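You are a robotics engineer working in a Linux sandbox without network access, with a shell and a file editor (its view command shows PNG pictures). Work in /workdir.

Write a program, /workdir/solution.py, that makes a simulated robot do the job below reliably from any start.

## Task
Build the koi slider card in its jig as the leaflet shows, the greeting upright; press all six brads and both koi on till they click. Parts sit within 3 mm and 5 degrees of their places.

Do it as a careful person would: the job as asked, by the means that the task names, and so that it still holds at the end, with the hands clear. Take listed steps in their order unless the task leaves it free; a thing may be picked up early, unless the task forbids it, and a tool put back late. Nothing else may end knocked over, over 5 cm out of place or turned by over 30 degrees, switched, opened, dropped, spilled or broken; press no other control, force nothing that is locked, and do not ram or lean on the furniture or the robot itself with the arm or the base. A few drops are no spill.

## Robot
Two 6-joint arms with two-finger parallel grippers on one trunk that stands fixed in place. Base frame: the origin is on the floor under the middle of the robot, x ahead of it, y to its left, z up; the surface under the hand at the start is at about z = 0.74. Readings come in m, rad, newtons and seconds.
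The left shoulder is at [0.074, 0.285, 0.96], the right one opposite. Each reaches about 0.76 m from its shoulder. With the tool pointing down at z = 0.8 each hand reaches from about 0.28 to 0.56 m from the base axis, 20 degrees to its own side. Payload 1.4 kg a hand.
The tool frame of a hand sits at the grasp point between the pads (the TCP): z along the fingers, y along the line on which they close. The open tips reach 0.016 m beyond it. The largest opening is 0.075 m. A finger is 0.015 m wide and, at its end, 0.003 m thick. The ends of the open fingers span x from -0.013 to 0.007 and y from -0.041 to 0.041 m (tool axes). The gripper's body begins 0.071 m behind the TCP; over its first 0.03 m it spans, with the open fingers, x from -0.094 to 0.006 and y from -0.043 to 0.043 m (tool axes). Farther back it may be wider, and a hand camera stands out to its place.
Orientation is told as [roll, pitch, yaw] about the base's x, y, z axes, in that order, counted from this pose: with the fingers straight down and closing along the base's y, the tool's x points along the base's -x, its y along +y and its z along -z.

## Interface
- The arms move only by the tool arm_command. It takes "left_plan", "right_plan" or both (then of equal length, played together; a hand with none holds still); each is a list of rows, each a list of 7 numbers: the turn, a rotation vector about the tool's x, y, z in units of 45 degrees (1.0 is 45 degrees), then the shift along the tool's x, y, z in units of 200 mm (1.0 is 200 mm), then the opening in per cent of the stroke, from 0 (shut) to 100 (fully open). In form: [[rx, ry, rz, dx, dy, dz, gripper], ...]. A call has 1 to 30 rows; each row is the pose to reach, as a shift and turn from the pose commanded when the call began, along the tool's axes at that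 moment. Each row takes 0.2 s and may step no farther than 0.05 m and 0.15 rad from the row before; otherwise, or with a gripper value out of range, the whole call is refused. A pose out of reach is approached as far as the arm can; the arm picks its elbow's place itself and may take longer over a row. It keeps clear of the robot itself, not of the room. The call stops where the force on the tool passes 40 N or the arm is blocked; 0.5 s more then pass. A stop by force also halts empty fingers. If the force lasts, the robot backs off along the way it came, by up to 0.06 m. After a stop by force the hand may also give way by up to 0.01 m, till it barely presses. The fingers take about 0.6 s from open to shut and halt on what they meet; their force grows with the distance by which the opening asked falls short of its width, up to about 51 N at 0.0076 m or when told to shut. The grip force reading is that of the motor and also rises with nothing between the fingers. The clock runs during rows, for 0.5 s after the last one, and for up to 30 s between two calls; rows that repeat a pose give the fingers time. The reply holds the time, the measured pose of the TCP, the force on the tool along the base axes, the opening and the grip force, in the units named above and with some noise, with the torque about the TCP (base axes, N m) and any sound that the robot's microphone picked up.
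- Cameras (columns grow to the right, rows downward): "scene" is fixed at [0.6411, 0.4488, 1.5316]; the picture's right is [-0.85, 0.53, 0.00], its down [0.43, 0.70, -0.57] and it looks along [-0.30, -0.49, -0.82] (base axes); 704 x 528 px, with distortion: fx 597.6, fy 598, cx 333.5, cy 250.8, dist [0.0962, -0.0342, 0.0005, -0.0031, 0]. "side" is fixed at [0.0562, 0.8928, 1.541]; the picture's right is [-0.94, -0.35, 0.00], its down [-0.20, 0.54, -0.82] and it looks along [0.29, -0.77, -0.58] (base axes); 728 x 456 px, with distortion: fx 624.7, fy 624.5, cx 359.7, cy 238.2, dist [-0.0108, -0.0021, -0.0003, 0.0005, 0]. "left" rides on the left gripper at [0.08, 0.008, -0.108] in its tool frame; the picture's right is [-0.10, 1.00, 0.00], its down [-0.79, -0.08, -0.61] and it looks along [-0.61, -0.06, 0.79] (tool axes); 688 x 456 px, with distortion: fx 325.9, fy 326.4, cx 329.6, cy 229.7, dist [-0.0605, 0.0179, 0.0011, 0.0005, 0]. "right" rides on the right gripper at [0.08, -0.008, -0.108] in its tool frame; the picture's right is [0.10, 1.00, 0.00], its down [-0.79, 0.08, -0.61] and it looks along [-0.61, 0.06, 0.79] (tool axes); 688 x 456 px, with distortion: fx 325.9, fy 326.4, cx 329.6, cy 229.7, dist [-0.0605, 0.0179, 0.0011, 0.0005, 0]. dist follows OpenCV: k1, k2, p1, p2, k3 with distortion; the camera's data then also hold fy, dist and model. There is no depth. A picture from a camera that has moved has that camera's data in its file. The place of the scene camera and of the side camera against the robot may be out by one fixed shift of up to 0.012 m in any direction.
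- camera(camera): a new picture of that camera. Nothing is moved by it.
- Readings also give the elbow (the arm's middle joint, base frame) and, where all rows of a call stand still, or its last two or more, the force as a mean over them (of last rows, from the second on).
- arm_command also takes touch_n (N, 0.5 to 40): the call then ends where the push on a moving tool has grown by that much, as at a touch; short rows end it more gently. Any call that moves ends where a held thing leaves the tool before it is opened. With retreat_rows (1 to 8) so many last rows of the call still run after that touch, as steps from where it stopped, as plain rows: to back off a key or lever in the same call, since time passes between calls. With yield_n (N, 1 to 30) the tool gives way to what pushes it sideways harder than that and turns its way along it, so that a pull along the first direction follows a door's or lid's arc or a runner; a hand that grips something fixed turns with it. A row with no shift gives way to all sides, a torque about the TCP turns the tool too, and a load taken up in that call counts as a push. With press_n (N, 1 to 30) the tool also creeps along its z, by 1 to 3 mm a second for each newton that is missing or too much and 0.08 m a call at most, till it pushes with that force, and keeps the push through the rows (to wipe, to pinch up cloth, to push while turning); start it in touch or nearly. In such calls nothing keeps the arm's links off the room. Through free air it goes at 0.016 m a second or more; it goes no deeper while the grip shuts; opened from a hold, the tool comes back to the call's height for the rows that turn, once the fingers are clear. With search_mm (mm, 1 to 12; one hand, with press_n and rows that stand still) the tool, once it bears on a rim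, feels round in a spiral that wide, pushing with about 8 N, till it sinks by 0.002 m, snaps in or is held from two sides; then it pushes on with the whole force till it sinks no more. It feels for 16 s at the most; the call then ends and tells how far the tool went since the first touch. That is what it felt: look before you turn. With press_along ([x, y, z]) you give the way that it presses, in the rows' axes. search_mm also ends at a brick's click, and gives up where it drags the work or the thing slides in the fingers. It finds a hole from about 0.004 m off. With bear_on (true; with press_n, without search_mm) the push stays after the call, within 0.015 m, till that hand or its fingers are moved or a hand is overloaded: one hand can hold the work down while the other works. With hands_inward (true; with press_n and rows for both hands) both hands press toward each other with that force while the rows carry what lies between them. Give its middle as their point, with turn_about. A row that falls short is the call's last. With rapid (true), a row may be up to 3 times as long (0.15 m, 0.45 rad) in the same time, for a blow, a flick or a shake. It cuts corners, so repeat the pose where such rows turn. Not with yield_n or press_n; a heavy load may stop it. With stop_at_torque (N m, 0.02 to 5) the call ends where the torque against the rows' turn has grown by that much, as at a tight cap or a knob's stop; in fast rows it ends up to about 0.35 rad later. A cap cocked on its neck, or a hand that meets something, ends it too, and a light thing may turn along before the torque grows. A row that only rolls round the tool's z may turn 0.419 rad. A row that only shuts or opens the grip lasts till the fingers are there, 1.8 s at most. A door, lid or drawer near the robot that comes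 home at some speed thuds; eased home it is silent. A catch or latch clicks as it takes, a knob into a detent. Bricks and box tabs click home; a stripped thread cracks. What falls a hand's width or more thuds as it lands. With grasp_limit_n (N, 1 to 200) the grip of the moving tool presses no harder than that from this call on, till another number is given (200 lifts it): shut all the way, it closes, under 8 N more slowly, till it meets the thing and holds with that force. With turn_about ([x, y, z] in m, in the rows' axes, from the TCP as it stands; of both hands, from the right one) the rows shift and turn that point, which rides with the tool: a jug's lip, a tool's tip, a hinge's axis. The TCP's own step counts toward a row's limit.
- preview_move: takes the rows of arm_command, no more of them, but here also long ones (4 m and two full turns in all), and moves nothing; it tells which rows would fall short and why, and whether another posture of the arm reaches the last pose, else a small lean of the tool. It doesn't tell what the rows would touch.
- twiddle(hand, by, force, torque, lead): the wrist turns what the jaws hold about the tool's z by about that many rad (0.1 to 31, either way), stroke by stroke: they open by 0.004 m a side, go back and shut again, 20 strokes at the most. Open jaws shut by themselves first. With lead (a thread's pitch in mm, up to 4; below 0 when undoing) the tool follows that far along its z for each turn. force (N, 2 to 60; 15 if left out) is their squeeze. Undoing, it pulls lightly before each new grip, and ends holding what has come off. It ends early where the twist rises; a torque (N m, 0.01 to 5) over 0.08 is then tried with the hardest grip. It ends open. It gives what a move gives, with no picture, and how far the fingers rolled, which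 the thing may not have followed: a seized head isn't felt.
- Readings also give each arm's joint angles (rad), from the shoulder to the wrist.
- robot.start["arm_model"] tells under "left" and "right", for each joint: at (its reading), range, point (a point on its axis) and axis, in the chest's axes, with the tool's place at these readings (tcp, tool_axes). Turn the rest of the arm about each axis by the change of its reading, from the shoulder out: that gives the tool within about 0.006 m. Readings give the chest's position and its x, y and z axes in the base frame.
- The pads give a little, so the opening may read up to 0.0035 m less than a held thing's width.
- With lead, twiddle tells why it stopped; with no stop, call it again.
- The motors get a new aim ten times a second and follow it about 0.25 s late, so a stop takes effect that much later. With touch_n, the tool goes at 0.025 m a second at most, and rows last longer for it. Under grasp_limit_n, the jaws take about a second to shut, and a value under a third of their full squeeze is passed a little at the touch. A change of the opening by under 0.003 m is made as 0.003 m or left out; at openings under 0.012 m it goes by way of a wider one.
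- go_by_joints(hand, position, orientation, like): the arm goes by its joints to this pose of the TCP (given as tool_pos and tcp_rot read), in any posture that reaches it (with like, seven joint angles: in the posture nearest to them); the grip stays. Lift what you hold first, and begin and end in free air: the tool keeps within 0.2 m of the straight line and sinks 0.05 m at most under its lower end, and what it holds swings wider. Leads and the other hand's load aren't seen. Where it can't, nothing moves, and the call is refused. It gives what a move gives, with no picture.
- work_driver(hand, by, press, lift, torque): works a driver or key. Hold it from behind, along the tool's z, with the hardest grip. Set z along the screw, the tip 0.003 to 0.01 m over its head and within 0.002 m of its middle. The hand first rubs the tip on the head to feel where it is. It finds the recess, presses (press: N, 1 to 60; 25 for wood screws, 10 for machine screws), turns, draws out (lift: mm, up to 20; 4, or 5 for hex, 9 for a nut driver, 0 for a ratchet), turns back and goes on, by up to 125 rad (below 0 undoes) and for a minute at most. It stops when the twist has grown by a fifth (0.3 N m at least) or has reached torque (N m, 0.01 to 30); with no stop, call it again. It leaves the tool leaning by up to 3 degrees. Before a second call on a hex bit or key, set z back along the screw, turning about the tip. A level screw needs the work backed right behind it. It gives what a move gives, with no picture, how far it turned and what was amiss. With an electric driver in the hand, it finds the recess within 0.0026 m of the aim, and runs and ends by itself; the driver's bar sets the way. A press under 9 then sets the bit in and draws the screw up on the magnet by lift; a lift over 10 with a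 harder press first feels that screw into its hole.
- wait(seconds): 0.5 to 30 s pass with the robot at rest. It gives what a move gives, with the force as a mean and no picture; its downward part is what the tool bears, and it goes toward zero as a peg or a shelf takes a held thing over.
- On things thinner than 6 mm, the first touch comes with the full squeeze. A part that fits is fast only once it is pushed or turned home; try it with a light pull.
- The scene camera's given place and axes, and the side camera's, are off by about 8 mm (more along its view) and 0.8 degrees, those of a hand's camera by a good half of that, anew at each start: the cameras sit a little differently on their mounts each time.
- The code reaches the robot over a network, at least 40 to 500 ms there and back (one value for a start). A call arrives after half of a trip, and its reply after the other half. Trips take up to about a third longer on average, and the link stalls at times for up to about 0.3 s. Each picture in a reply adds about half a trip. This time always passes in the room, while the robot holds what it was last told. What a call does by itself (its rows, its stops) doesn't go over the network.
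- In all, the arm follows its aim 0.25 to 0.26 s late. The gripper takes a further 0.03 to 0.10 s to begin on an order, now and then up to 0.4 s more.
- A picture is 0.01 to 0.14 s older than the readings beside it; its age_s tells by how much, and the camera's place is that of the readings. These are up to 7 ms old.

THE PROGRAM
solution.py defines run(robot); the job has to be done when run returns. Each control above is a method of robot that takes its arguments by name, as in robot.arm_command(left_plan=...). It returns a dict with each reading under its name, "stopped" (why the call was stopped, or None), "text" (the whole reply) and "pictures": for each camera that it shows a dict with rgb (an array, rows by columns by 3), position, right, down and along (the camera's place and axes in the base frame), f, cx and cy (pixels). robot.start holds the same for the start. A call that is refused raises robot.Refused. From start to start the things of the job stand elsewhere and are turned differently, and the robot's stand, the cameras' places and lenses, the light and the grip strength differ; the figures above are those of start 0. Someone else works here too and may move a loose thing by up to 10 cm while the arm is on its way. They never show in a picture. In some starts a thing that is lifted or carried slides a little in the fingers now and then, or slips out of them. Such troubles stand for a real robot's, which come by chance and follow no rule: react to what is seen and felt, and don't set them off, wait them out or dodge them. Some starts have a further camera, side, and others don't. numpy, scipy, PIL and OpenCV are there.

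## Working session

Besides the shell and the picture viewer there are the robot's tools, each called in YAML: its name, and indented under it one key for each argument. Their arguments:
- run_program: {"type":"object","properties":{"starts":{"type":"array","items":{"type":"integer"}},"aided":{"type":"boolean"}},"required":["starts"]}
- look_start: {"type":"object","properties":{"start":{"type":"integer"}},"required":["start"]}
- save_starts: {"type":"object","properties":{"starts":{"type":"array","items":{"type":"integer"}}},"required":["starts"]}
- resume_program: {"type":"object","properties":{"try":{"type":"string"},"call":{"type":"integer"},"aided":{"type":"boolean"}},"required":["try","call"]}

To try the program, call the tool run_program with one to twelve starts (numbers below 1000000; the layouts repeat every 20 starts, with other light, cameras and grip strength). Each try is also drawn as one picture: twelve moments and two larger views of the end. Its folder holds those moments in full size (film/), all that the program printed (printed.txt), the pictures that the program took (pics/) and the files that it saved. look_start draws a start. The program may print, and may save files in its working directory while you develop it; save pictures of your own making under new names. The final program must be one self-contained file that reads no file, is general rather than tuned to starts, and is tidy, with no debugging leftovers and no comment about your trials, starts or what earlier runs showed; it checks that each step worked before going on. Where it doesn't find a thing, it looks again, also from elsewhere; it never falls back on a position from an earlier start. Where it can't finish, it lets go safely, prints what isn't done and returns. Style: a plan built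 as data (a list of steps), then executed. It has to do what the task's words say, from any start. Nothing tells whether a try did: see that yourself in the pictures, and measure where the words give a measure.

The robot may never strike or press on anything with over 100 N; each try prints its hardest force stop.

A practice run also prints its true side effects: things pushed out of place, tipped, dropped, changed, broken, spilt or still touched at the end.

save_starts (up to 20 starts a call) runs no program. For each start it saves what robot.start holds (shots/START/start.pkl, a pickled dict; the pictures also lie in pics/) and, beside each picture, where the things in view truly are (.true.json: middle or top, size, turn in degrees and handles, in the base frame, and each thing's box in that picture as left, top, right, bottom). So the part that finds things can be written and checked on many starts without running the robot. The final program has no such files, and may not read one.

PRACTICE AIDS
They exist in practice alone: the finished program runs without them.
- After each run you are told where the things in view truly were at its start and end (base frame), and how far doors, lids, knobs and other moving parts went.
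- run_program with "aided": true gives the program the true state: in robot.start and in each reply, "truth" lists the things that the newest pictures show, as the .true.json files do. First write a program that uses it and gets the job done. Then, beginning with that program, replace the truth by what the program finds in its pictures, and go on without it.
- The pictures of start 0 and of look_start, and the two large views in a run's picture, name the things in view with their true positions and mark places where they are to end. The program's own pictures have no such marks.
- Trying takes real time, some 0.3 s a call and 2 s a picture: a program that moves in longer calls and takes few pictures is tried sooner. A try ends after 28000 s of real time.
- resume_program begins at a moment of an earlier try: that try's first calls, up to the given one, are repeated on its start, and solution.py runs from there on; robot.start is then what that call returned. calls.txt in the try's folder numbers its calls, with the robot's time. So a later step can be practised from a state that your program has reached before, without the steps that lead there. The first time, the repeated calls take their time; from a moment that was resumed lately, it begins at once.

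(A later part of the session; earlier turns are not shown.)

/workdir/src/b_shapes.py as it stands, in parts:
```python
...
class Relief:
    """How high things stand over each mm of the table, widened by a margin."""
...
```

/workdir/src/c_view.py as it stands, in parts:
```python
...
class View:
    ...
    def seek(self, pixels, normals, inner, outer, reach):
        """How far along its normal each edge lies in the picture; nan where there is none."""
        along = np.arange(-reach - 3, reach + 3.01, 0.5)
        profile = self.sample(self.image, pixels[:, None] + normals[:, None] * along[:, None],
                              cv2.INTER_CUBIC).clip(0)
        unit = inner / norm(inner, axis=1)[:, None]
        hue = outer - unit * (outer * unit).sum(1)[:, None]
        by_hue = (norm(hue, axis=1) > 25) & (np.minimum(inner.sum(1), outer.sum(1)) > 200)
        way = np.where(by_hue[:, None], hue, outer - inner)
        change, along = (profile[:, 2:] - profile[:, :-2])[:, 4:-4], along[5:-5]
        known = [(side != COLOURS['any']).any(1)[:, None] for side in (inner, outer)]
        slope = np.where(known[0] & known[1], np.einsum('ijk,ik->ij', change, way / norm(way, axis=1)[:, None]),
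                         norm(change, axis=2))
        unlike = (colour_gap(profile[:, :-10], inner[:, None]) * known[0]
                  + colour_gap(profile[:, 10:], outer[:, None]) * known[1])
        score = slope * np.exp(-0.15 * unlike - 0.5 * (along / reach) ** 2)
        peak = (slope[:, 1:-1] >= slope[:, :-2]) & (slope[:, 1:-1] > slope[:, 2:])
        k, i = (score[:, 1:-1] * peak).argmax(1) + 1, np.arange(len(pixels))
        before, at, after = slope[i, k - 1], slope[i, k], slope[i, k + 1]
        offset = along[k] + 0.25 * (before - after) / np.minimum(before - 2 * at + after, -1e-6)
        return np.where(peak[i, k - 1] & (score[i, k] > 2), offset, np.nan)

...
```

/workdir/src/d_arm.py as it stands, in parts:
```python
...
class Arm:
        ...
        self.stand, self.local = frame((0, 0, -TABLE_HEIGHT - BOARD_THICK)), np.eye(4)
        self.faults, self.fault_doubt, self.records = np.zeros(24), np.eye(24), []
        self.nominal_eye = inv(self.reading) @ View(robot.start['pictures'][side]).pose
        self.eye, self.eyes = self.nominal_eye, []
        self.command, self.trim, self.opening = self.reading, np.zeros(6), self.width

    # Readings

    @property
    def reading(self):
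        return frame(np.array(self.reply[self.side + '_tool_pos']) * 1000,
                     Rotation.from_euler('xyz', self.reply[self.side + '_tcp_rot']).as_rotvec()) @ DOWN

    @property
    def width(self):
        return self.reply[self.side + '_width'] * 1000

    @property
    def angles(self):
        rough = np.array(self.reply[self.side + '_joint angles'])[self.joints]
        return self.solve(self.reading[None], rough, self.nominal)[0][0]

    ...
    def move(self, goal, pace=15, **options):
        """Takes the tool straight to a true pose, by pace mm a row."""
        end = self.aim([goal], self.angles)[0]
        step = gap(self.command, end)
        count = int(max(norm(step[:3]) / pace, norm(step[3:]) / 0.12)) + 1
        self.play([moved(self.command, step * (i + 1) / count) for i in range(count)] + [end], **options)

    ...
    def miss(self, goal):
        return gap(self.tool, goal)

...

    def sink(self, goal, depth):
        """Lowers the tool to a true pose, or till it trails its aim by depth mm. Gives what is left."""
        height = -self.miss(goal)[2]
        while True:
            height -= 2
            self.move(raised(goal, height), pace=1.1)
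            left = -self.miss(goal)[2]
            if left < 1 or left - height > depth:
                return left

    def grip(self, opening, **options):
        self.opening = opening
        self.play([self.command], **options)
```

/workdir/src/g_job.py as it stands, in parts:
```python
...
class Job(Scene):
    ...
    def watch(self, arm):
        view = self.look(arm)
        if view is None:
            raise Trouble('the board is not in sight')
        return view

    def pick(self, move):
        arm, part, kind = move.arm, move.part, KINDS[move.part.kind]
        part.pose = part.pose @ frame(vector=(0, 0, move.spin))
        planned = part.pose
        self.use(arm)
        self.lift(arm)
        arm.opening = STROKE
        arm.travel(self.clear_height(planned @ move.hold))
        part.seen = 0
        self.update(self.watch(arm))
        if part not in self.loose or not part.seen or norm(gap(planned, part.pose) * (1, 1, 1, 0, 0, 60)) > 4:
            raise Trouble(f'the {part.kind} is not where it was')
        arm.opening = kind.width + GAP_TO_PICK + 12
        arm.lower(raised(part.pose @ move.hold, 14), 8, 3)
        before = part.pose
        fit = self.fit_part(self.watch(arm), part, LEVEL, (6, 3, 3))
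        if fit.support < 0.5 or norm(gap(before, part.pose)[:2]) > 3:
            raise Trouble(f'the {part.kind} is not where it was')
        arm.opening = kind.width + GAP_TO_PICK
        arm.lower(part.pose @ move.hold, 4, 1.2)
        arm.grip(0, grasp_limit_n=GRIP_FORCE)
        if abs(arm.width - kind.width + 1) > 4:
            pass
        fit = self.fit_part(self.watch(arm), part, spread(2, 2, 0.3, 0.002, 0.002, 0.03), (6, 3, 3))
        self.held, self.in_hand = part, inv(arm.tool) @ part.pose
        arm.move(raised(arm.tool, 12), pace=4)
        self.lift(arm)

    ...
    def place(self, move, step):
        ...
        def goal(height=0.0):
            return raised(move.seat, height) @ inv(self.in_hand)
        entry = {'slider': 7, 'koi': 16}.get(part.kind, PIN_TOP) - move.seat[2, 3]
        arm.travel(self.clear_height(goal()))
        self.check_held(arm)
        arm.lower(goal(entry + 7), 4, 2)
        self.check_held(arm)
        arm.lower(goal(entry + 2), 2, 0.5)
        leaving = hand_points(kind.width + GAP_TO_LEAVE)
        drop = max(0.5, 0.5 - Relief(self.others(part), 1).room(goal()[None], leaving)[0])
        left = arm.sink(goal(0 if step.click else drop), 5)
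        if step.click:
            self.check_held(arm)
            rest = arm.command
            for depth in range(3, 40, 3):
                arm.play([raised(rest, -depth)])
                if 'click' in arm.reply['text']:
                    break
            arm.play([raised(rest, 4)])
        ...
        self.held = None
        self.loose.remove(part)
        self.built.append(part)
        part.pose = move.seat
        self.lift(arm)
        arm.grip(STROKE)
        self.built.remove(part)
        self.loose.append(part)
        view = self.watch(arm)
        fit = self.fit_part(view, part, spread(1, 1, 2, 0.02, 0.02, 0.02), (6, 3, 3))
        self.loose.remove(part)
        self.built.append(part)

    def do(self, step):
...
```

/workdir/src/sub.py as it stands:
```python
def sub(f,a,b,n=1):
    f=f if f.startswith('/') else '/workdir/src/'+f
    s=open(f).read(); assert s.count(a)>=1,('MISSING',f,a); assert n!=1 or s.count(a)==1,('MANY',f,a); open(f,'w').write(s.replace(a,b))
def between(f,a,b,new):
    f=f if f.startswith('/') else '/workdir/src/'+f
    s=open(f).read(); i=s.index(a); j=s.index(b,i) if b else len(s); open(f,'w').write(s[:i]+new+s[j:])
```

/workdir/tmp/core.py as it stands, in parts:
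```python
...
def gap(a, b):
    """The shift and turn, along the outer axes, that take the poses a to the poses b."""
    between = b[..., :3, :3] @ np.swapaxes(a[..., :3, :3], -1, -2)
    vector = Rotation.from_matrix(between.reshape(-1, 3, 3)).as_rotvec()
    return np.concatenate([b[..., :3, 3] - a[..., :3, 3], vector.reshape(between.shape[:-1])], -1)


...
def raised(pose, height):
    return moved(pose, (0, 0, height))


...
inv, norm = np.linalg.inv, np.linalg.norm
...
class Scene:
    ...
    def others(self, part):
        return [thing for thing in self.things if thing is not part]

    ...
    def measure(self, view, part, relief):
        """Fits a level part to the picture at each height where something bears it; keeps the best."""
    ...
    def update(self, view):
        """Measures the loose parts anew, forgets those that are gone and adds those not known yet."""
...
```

```bash
cd /workdir; cat tmp/dev.py tmp/x_job.py src/resume.py src/build.py src/sub.py; cat tmp/ov.py tmp/replay.py tmp/plantest.py; ls runs
```

```text
import pickle, time, os, builtins
np.set_printoptions(precision=2,suppress=True,linewidth=170)
LOG=[]; T0=time.time()
def log(*a):
    LOG.append('%3d '%REC.n+' '.join(str(x) for x in a))
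class Recorder:
    def __init__(s,robot):
        s.r=robot; s.start=robot.start; s.Refused=robot.Refused; s.calls=[]; s.n=0; s.truth=robot.start.get('truth')
    def __getattr__(s,name):
        def f(**kw):
            s.n+=1; rep=getattr(s.r,name)(**kw)
            lite=dict(rep)
            if 'pictures' in rep: lite['pictures']={k:{a:b for a,b in v.items() if a!='rgb'} for k,v in rep['pictures'].items()}
            if rep.get('truth'): s.truth=rep['truth']
            s.calls.append((name,kw,lite))
            extra=[l for l in rep['text'].split('\n') if not l.startswith(('left_','right_','time','chest','left joints','right joints'))]
            if name!='camera' and extra: log('   >>',' | '.join(extra)[:300])
            return rep
        return f
def f6(d): return np.round(np.asarray(d)*([1,1,1,1e3,1e3,1e3] if len(d)==6 else 1),1).tolist()
def p6(T): return np.round(np.r_[T[:3,3],np.degrees(Rotation.from_matrix(T[:3,:3]).as_euler('xyz'))],1).tolist()
_learn=Arm.learn
def learn(self,fit):
    before=self.modelled(self.angles[None],self.faults)[0][0]; b2=self.tool; _learn(self,fit)
    log('cam',self.side,'seen',fit.seen,'sup %.2f'%fit.support,'model err',f6(gap(before,self.tool)),'local err',f6(gap(b2,self.tool)[:3]))
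Arm.learn=learn
_run=globals().get('run')
def dev(robot,body):
    global REC
    REC=Recorder(robot)
    try: body(REC)
    except Exception:
        import traceback; log(traceback.format_exc()); print('EXC',traceback.format_exc()[-300:])
    finally:
        log('cpu %.0f real %.0f'%(time.process_time(),time.time()-T0))
        if not type(robot).__name__=='Replay':
            pickle.dump(({k:v for k,v in robot.start.items()},REC.calls),open('rec.pkl','wb')); open('log.txt','w').write('\n'.join(LOG)+'\n')
OFF=None
def tru(part):
    if not REC.truth: return ''
    global OFF
    if OFF is None:
        c=[t for t in REC.start['truth'] if 'banner' in t['name']] or None
        if c is None: return ''
        OFF=np.array(c[0]['centre'])*1000-(-160,245,11.5)
    key={'strip':'strip','mint band':'mint','teal band':'teal','blue band':'blue'}.get(part.kind,part.kind)
    c=part.corners(); loc=put(inv(part.pose),c); mid=put(part.pose,(loc.min(0)+loc.max(0))/2)
    ts=[t for t in REC.truth if key in t['name']]
    if not ts: return ''
    t=min(ts,key=lambda t:norm(np.array(t['centre'])*1000-OFF-mid)); d=np.array(t['centre'])*1000-OFF-mid
    return '' if norm(d)>30 else 'TRUE-est %s %s'%(f6(d),{k:v for k,v in t.items() if k not in('name','centre','size','box','handles','top','foot_top_z')})
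def wrap(cls,name,after,before=None):
    f=getattr(cls,name)
    def g(self,*a,**k):
        b=before(self,*a,**k) if before else None
        r=f(self,*a,**k); after(self,r,b,*a,**k); return r
    setattr(cls,name,g)
DEPTH=[0]
def _b(self,*a,**k): DEPTH[0]+=1
def _a(self,r,b,view): DEPTH[0]-=1; log('  update missing',self.missing())
wrap(Scene,'update',_a,_b)
def _a(self,r,b,view,part,doubt,reaches):
    if not DEPTH[0]: log('  fit',part.kind,'seen',r.seen,'sup %.2f'%r.support,p6(part.pose),'moved',f6(gap(b,part.pose)),tru(part))
wrap(Scene,'fit_part',_a,lambda s,v,p,d,r:p.pose)
wrap(Arm,'lower',lambda s,r,b,g,*a:log('  lower',r,'calls',REC.n-b,'miss',f6(s.miss(g)),'trim',f6(s.trim[:3])),lambda *a:REC.n)
wrap(Arm,'sink',lambda s,r,b,g,*a:log('  sink left %.1f'%r,'calls',REC.n-b,'miss',f6(s.miss(g)),'F',s.reply[s.side+'_force']),lambda *a:REC.n)
wrap(Arm,'grip',lambda s,r,b,o,**k:log('  grip',o,'width %.1f'%s.width,'force',s.reply[s.side+'_grasp_force']))
def _a(s,r,b,poses,**k):
    F=s.reply[s.side+'_force']
    if F[2]>5 or 'click' in s.reply['text']: log('    F',F,'tool',f6(s.tool[:3,3]),'lag',f6(gap(s.command,s.reading)[:3]))
wrap(Arm,'play',_a)
_cm=choose_move
def choose_move(scene,parts,seats,*a,**k):
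    t=time.process_time(); m=_cm(scene,parts,seats,*a,**k)
    if m is None: log('=== no move',parts[0].kind)
    else: log('===',m.part.kind,m.arm.side,'at',p6(m.part.pose),'spin %.0f'%np.degrees(m.spin),'hold',p6(m.hold@DOWN),'seat',p6(m.seat),'%.1fs'%(time.process_time()-t))
    return m
_init=Job.__init__
def _i(self,robot):
    global S
    S=self; _init(self,robot)
Job.__init__=_i
def _a(s,r,b):
    for t in s.loose: log('   known',t.kind,p6(t.pose),t.seen,tru(t))
wrap(Scene,'survey',_a)
STATES={}
class _P(pickle.Pickler):
    def persistent_id(s,o):
        if isinstance(o,Recorder): return 'robot'
        if isinstance(o,type) and o.__name__ in('Job','Arm','Thing','Move'): return o.__name__
    def reducer_override(s,o):
        if type(o).__name__ in('Job','Arm','Thing','Move'): return (copyreg._reconstructor,(type(o),object,None),o.__dict__)
        return NotImplemented
class _U(pickle.Unpickler):
    def persistent_load(s,p): return REC if p=='robot' else globals()[p]
import io,copyreg,zlib,base64
def _b(self,step):
    keep=[a.reply for a in self.arms]
    for a in self.arms: a.reply={k:v for k,v in a.reply.items() if k not in('pictures','truth')}
    b=io.BytesIO(); _P(b).dump((self,OFF)); STATES[PLAN.index(step)]=(REC.n,b.getvalue()); log('##### step',PLAN.index(step),step.kind,step.where)
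    for a,r in zip(self.arms,keep): a.reply=r
    if type(REC.r).__name__!='Replay': pickle.dump(STATES,open('states.pkl','wb'))
wrap(Job,'do',lambda *a:None,_b)
def resumed(robot):
    global S,OFF
    S,OFF=_U(io.BytesIO(zlib.decompress(base64.b64decode(BLOB)))).load()
    for step in PLAN[FIRST:LAST]:
        if not S.do(step): print('not done',step); break
_print=print
def print(*a): log('PRINT',*a)
_run=run
def run(robot): dev(robot,resumed if 'BLOB' in globals() else _run)

import sys,pickle,zlib,base64,os
d,k=sys.argv[1],int(sys.argv[2]); last=int(sys.argv[3]) if len(sys.argv)>3 else 99
n,b=pickle.load(open(f'/workdir/runs/{d}/states.pkl','rb'))[k]
open('/workdir/tmp/x_blob.py','w').write(f"FIRST,LAST={k},{last}\nBLOB={base64.b64encode(zlib.compress(b))!r}\n")
os.system('cd /workdir/src; python3 build.py ../tmp/dev.py ../tmp/x_job.py ../tmp/x_blob.py '+' '.join(sys.argv[4:])); print('resume at call',n)
import sys,glob
def core(): return ''.join(open(f).read() for f in sorted(glob.glob('/workdir/src/[a-r]_*.py')))
if __name__=='__main__':
    s=core(); open('/workdir/tmp/core.py','w').write(s)
    for f in sys.argv[1:]: s+='\n\n'+open(f).read()
    open('/workdir/solution.py','w').write(s)
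def sub(f,a,b,n=1):
    f=f if f.startswith('/') else '/workdir/src/'+f
    s=open(f).read(); assert s.count(a)>=1,('MISSING',f,a); assert n!=1 or s.count(a)==1,('MANY',f,a); open(f,'w').write(s.replace(a,b))
def between(f,a,b,new):
    f=f if f.startswith('/') else '/workdir/src/'+f
    s=open(f).read(); i=s.index(a); j=s.index(b,i) if b else len(s); open(f,'w').write(s[:i]+new+s[j:])
from replay import *
import numpy as np
from mont import mont
def overlay(m,v,things,wanted=None,scale=1,crop=None):
    im=v.image.clip(0,255).astype(np.uint8)[...,::-1].copy(); im[v.hidden]=im[v.hidden]*0.6+np.array([50,0,0])
    im=cv2.resize(im,None,fx=scale,fy=scale,interpolation=cv2.INTER_CUBIC)
    pts,nr,ci,co=v.edges(things,things if wanted is None else wanted)
    if len(pts):
        px=v.project(pts); o=v.seek(px,nr,ci,co,3)
        for p,e in zip(px,o):
            x,y=((p+0.5)*scale-0.5).round().astype(int); c=(0,255,0) if abs(e)<1.2 else (0,0,255); im[max(y,0):y+1+(scale>1),max(x,0):x+1+(scale>1)]=c
    if crop is not None:
        c=((v.project(crop[0])+0.5)*scale).astype(int); r=int(crop[1]*scale); im=cv2.copyMakeBorder(im,r,r,r,r,0); c=np.clip(c,0,np.array(im.shape[1::-1])-2*r); im=im[c[1]:c[1]+2*r,c[0]:c[0]+2*r]
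    return im
def grab(d,calls,scale=1,crop=None,stop=None):
    """overlay of each look as it stands when the next call is made"""
    out={}
    def patch(m):
        op=m.Arm.picture; state={}
        def pic(self):
            v=op(self); state['v']=v; state['n']=m.REC.n; return v
        m.Arm.picture=pic
        og=m.Recorder.__getattr__
        def ga(s,name):
            if state.get('n') in calls and state['n'] not in out:
                v=state['v']; im=overlay(m,v,m.S.things,None,scale,crop(m) if crop else None); cv2.putText(im,str(state['n']),(5,20),0,0.7,(0,255,255),2); out[state['n']]=im
            return og(s,name)
        m.Recorder.__getattr__=ga
    m=replay(d,stop or max(calls)+1,patch); return m,[out[c] for c in calls if c in out]
if __name__=='__main__':
    m,ims=grab('../runs/'+sys.argv[1],eval(sys.argv[2])); mont(ims,'m1.png',2)
import glob,pickle,cv2,sys,runpy
class End(BaseException): pass
class Replay:
    class Refused(Exception): pass
    def __init__(s,d,stop=None):
        s.d=d; s.start,s.calls=pickle.load(open(d+'/rec.pkl','rb')); s.i=0; s.files=sorted((f for f in glob.glob(d+'/pics/*.png') if '/000_' not in f),key=lambda f:int(f.split('/')[-1].split('_')[0])); s.stop=stop or len(s.calls)
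    def __getattr__(s,name):
        def f(**kw):
            if s.i>=s.stop: raise End
            n,k,rep=s.calls[s.i]; s.i+=1
            if n!=name or set(k)-{'grasp_limit_n'}!=set(kw)-{'grasp_limit_n'}: print('diverged at',s.i,n,name); raise End
            rep=dict(rep)
            if 'pictures' in rep: rep['pictures']={c:dict(v,rgb=cv2.imread(s.files.pop(0))[...,::-1].copy()) for c,v in rep['pictures'].items()}
            return rep
        return f
def replay(d,stop=None,patch=None):
    g={'__name__':'sol'}; import types; m=types.ModuleType('sol'); sys.modules['sol']=m; exec(compile(open('/workdir/solution.py').read(),'solution.py','exec'),m.__dict__)
    if patch: patch(m)
    try: m.run(Replay(d,stop))
    except End: pass
    return m
if __name__=='__main__':
    m=replay(sys.argv[1],int(sys.argv[2]) if len(sys.argv)>2 else None); print('\n'.join(m.LOG))
import sys,pickle,json,glob,time
from core import *
import core
OFFS={0:(0,0),1:(0,150),2:(-100,0),3:(100,0),4:(50,50),5:(0,50),6:(100,150),7:(0,50),8:(50,50),9:(50,200),10:(50,150),11:(50,0),12:(0,100),13:(0,200),14:(-50,0),15:(-50,0),16:(50,100),17:(0,200),18:(-50,0),19:(0,150)}
def truth(k):
    T={}
    for f in glob.glob(f'../shots/{k}/pics/*.true.json'):
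        for t in json.load(open(f))['things']: T[(t['name'],tuple(t['centre']))]=t
    return list(T.values())
def make(k):
    class R: pass
    r=R(); r.start=pickle.load(open(f'../shots/{k}/start.pkl','rb')); S=Job(r)
    c=np.array([487+OFFS[k][0],-55+OFFS[k][1],749.])
    for a in S.arms: a.stand=frame(-c)
    def add(n,x,y,z): S.loose.append(Thing(n,SHAPES[n],frame((x,y,z))))
    for x in (-24,24,72): add('strip',x,-245,10)
    for n,x in (('banner',-160),('teal band',-90),('mint band',-15),('blue band',60)): add(n,x,245,10)
    for y in (-190,-290): add('koi',-90,y,8); add('lily pad',-160,y,10)
    for t in truth(k):
        for n in ('slider','brad'):
            if n in t['name']: p=np.array(t['centre'])*1000-c; add(n,p[0],p[1],0 if p[2]>2 else -9)
    return S
def desc(m):
    h=np.degrees(Rotation.from_matrix((m.hold@DOWN)[:3,:3]).as_euler('xyz')); q,_=m.arm.postures([m.part.pose@frame(vector=(0,0,m.spin))@m.hold,m.seat@m.hold],0)
    return '%s%s y%.0f l%.0f r%.0f e%.0f/%.0f'%(m.part.kind[:4],m.arm.side[0].upper(),m.hold[1,3],-h[1],h[0],*np.degrees(q[:,2]))
if __name__=='__main__':
  for k in eval(sys.argv[1]):
    S=make(k); out=[]; t=time.time()
    for st in PLAN:
        parts=[p for p in S.loose if p.kind==st.kind]
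        if not parts: continue
        m=choose_move(S,parts,[frame(st.seat)])
        if m is None: out.append(st.kind+' NONE'); p=parts[0]
        else: out.append(desc(m)); p=m.part; S.working=m.arm
        S.loose.remove(p); p.pose=frame(st.seat); S.built.append(p)
    print(k,'%.0fs'%(time.time()-t),' | '.join(out))
002_start0
003_start14
004_start14
005_start2
006_start2
007_start2
008_start0
008_start2
008_start3
008_start8
009_start0
009_start6
010_start6
010_start9
011_start6
011_start9
012_start0
013_start0
014_start0
015_start0
016_start0
017_start0
```

View /workdir/start0/pics/000_scene.png

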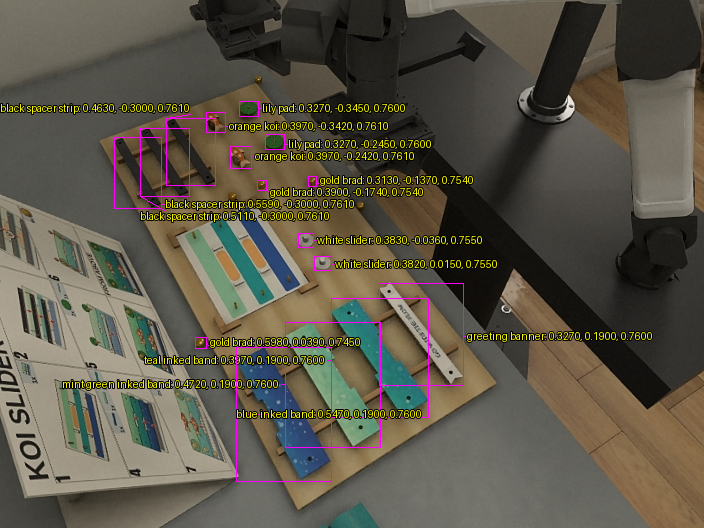

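```bash
cd /workdir/src; cat > /tmp/e1.py <<'E'
from sub import *
sub('c_view.py',"way / norm(way, axis=1)[:, None]),","way / (norm(way, axis=1)[:, None] + 1e-6)),")
between('d_arm.py','    def sink(self','    def grip(','''    def sink(self, goal):
        """Lowers the tool to a true pose, or till it bears on something. Gives the height that is left."""
        height = -self.miss(goal)[2]
        while True:
            height -= 2
            self.move(raised(goal, height), pace=1.1)
            left = -self.miss(goal)[2]
            if left < 1 or self.push > 4.5 or left - height > 13:
                return left

''')
sub('d_arm.py','''    @property
    def angles(self):''','''    @property
    def push(self):
        return self.reply[self.side + '_force'][2]

    @property
    def angles(self):''')
sub('g_job.py','''        part.seen = 0
        self.update(self.watch(arm))
        if part not in self.loose or not part.seen or norm(gap(planned, part.pose) * (1, 1, 1, 0, 0, 60)) > 4:
''','''        view = self.watch(arm)
        fit = self.measure(view, part, Relief(self.others(part)))
        if fit.seen < 12 or fit.support < 0.6 or norm(gap(planned, part.pose) * (1, 1, 1, 0, 0, 60)) > 4:
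            self.update(view)
''')
sub('g_job.py',"arm.sink(goal(0 if step.click else drop), 5)","arm.sink(goal(0 if step.click else drop))")
E
PYTHONPATH=. python3 /tmp/e1.py; python3 build.py ../tmp/dev.py ../tmp/x_job.py; grep -n "F \[" ../runs/012_start0/log.txt | head -20; tail -30 ../runs/012_start0/log.txt
```

```text
76: 81   sink left 0.8 calls 8 miss [-0.0, -0.7, -0.8, -0.4, 0.8, -0.6] F [-1.6, 0.1, -0.1]
99:126   sink left 0.1 calls 7 miss [0.4, 0.2, -0.1, 0.4, -1.7, 1.7] F [-1.3, 0.2, 0.5]
122:164   sink left 0.7 calls 7 miss [0.1, -0.6, -0.7, -0.8, 0.0, 3.9] F [1.1, 1.5, 0.1]
145:199   sink left 0.2 calls 2 miss [-0.0, -0.1, -0.2, -2.7, -0.8, -1.1] F [-1.0, 0.1, 0.8]
168:238   sink left 0.2 calls 3 miss [-0.7, -0.1, -0.2, 2.5, -4.7, 0.6] F [-0.3, 0.4, 0.0]
190:284   sink left 0.8 calls 5 miss [0.5, -0.7, -0.8, -3.6, -3.2, 0.0] F [1.1, -0.7, -0.7]
213:319   sink left 0.8 calls 5 miss [-0.3, 0.4, -0.8, -0.6, 1.9, 1.9] F [2.6, -1.5, 0.0]
236:364   sink left 0.7 calls 4 miss [0.3, -0.4, -0.7, -1.6, -1.8, -1.7] F [-0.3, 0.0, 0.2]
315:444   sink left 8.8 calls 3 miss [-0.6, -0.6, -8.8, -0.6, 0.2, 0.9] F [-5.6, -4.1, 0.6]
338:487   sink left 4.0 calls 5 miss [-1.0, -0.4, -4.0, -2.8, 10.9, -1.4] F [-0.1, 0.6, 0.1]
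360:538   sink left 1.8 calls 6 miss [-1.2, 1.1, -1.8, 5.1, 4.7, -1.5] F [5.9, -4.7, 0.7]
504   fit banner seen 107 sup 0.80 [-159.6, 244.8, 10.3, -0.0, -0.0, 0.0] moved [0.0, 0.3, 0.3, -0.3, 0.1, 1.2] TRUE-est [-0.4, 0.2, -0.3] {'yaw': -90.0, 'tilt': 0}
508   lower True calls 4 miss [0.4, 0.1, 0.0, -0.9, 3.9, -1.1] trim [-0.4, 0.3, -1.2]
509   grip 0 width 19.1 force 30.9
510 cam left seen 205 sup 0.75 model err [-0.6, 0.0, -0.1, -1.0, -1.2, 1.8] local err [-0.4, 0.3, -0.2]
510   fit banner seen 54 sup 0.78 [-160.3, 244.4, 10.4, -0.0, -0.0, 0.2] moved [-0.6, -0.3, 0.1, 0.3, 0.0, 3.8] TRUE-est [0.3, 0.6, 0.6] {'yaw': -90.0, 'tilt': 0}
514   fit banner seen 39 sup 0.28 [-43.3, -2.1, 38.7, -0.5, -0.6, -0.1] moved [0.2, -0.1, 0.0, 0.3, 0.2, -0.5] TRUE-est [-9.7, 9.1, -10.7] {'yaw': -90.0, 'tilt': 2}
520   lower True calls 6 miss [0.4, -0.2, -0.0, -0.5, -3.6, -2.1] trim [0.3, 0.6, -1.9]
521 cam left seen 533 sup 0.74 model err [-0.5, 0.1, 1.0, 0.1, -0.2, -3.9] local err [-0.5, 0.1, 1.0]
521   fit banner seen 38 sup 0.92 [-45.0, 0.6, 27.2, 0.4, 0.2, -0.1] moved [0.0, 0.2, 0.2, 6.2, 0.7, 0.8] TRUE-est [-1.0, 0.5, -3.2] {'yaw': -90.0, 'tilt': 4}
532   lower False calls 11 miss [-0.1, -0.1, -1.6, 1.1, 1.8, -1.3] trim [1.2, -0.2, 0.1]
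538   sink left 1.8 calls 6 miss [-1.2, 1.1, -1.8, 5.1, 4.7, -1.5] F [5.9, -4.7, 0.7]
539 cam left seen 488 sup 0.73 model err [-0.7, 0.2, 0.5, 2.1, 1.7, -3.5] local err [-0.2, 0.1, -0.4]
539   fit banner seen 39 sup 0.95 [-42.9, -0.8, 16.0, 0.2, -0.1, 0.1] moved [0.0, 0.3, 0.2, 6.1, 0.7, 0.0] TRUE-est [-0.1, -0.2, -3.0] {'yaw': -90.0, 'tilt': 2}
540   grip 25 width 25.0 force 0.0
542   grip 75 width 75.0 force 0.0
543 cam left seen 595 sup 0.70 model err [-2.4, 1.8, -0.1, 4.6, 4.1, -3.0] local err [-1.8, 1.6, -0.6]
543   fit banner seen 79 sup 0.97 [-43.1, 0.0, 12.3, 1.0, 0.2, -0.2] moved [0.9, 0.0, 2.3, 17.3, 3.4, -4.4] TRUE-est [-0.9, 0.0, -2.3] {'yaw': -90.0, 'tilt': 0}
543 === brad left at [-173.7, -81.4, 0.1, -0.0, -0.0, 0.0] spin 120 hold [0.0, -2.9, 17.9, 0.0, 10.0, -90.0] seat [44.0, 74.0, 13.0, 0.0, 0.0, 165.0] 0.5s
546   update missing ['koi']
546 PRINT the brad is not where it was
546 === brad left at [-232.4, 11.0, -9.1, 0.0, -0.0, 0.0] spin -180 hold [0.0, 2.9, 17.9, 0.0, 10.0, 90.0] seat [44.0, 74.0, 13.0, 0.0, 0.0, -15.0] 0.5s
548 cam left seen 193 sup 0.52 model err [0.9, -0.5, 0.0, -2.1, -1.4, 1.6] local err [0.9, -0.5, 0.0]
548   update missing ['koi']
548 PRINT the brad is not where it was
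548 === brad left at [-122.1, -103.7, -0.0, -0.0, -0.0, 0.0] spin 105 hold [0.0, 2.9, 17.9, 0.0, 10.0, 90.0] seat [44.0, 74.0, 13.0, 0.0, 0.0, -15.0] 0.5s
550 cam left seen 162 sup 0.73 model err [-0.9, -0.6, 0.6, -3.5, 3.0, -2.2] local err [-0.9, -0.6, 0.6]
550   update missing []
550 PRINT the brad is not where it was
550 PRINT not done: Step(kind='brad', where='on the far left pin', seat=(44, 74, 13), click=True)
550 cpu 70 real 483
```

run_program:
  starts: [0]
  aided: true

```text
start 0: the program ran to its end; ended at 958 s after 695 calls; force stops 0; side effects: none; picture: runs/018_start0/film.png
truly, at the start (base frame, m): black spacer strip middle [0.559, -0.3, 0.761], turned -90.0 degrees; black spacer strip middle [0.511, -0.3, 0.761], turned -90.0 degrees; black spacer strip middle [0.463, -0.3, 0.761], turned -90.0 degrees; mint green inked band middle [0.472, 0.19, 0.76], turned -90.0 degrees; teal inked band middle [0.397, 0.19, 0.76], turned -90.0 degrees; blue inked band middle [0.547, 0.19, 0.76], turned -90.0 degrees; greeting banner middle [0.327, 0.19, 0.76], turned -90.0 degrees; lily pad middle [0.327, -0.245, 0.76], turned -90.0 degrees; white slider middle [0.383, -0.036, 0.755], turned -130.0 degrees; lily pad middle [0.327, -0.345, 0.76], turned -90.0 degrees; white slider middle [0.382, 0.015, 0.755], turned 57.0 degrees; orange koi middle [0.397, -0.242, 0.761], turned -90.0 degrees; orange koi middle [0.397, -0.342, 0.761], turned -90.0 degrees; gold brad middle [0.39, -0.174, 0.754], turned -125.0 degrees; gold brad middle [0.598, 0.039, 0.745], turned -145.0 degrees; gold brad middle [0.313, -0.137, 0.754], turned -117.0 degrees
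truly, at the end (base frame, m): black spacer strip middle [0.444, -0.055, 0.754], turned -90.0 degrees; black spacer strip middle [0.551, -0.054, 0.756], turned -91.0 degrees; black spacer strip middle [0.487, -0.056, 0.754], turned -90.0 degrees; mint green inked band middle [0.532, -0.055, 0.758], turned -90.0 degrees; teal inked band middle [0.491, -0.059, 0.766], turned -90.0 degrees; blue inked band middle [0.443, -0.055, 0.757], turned -90.0 degrees; greeting banner middle [0.443, -0.055, 0.76], turned -90.0 degrees; lily pad middle [0.531, 0.019, 0.761], turned -89.0 degrees; white slider middle [0.466, -0.055, 0.758], turned 147.0 degrees; lily pad middle [0.531, -0.129, 0.761], turned -88.0 degrees; white slider middle [0.511, -0.057, 0.758], turned 151.0 degrees; orange koi middle [0.397, -0.243, 0.761], turned -90.0 degrees; orange koi middle [0.397, -0.343, 0.761], turned -90.0 degrees; gold brad middle [0.39, -0.174, 0.754], turned -125.0 degrees; gold brad middle [0.598, 0.039, 0.745], turned -145.0 degrees; gold brad middle [0.532, 0.019, 0.769], turned -87.0 degrees
```

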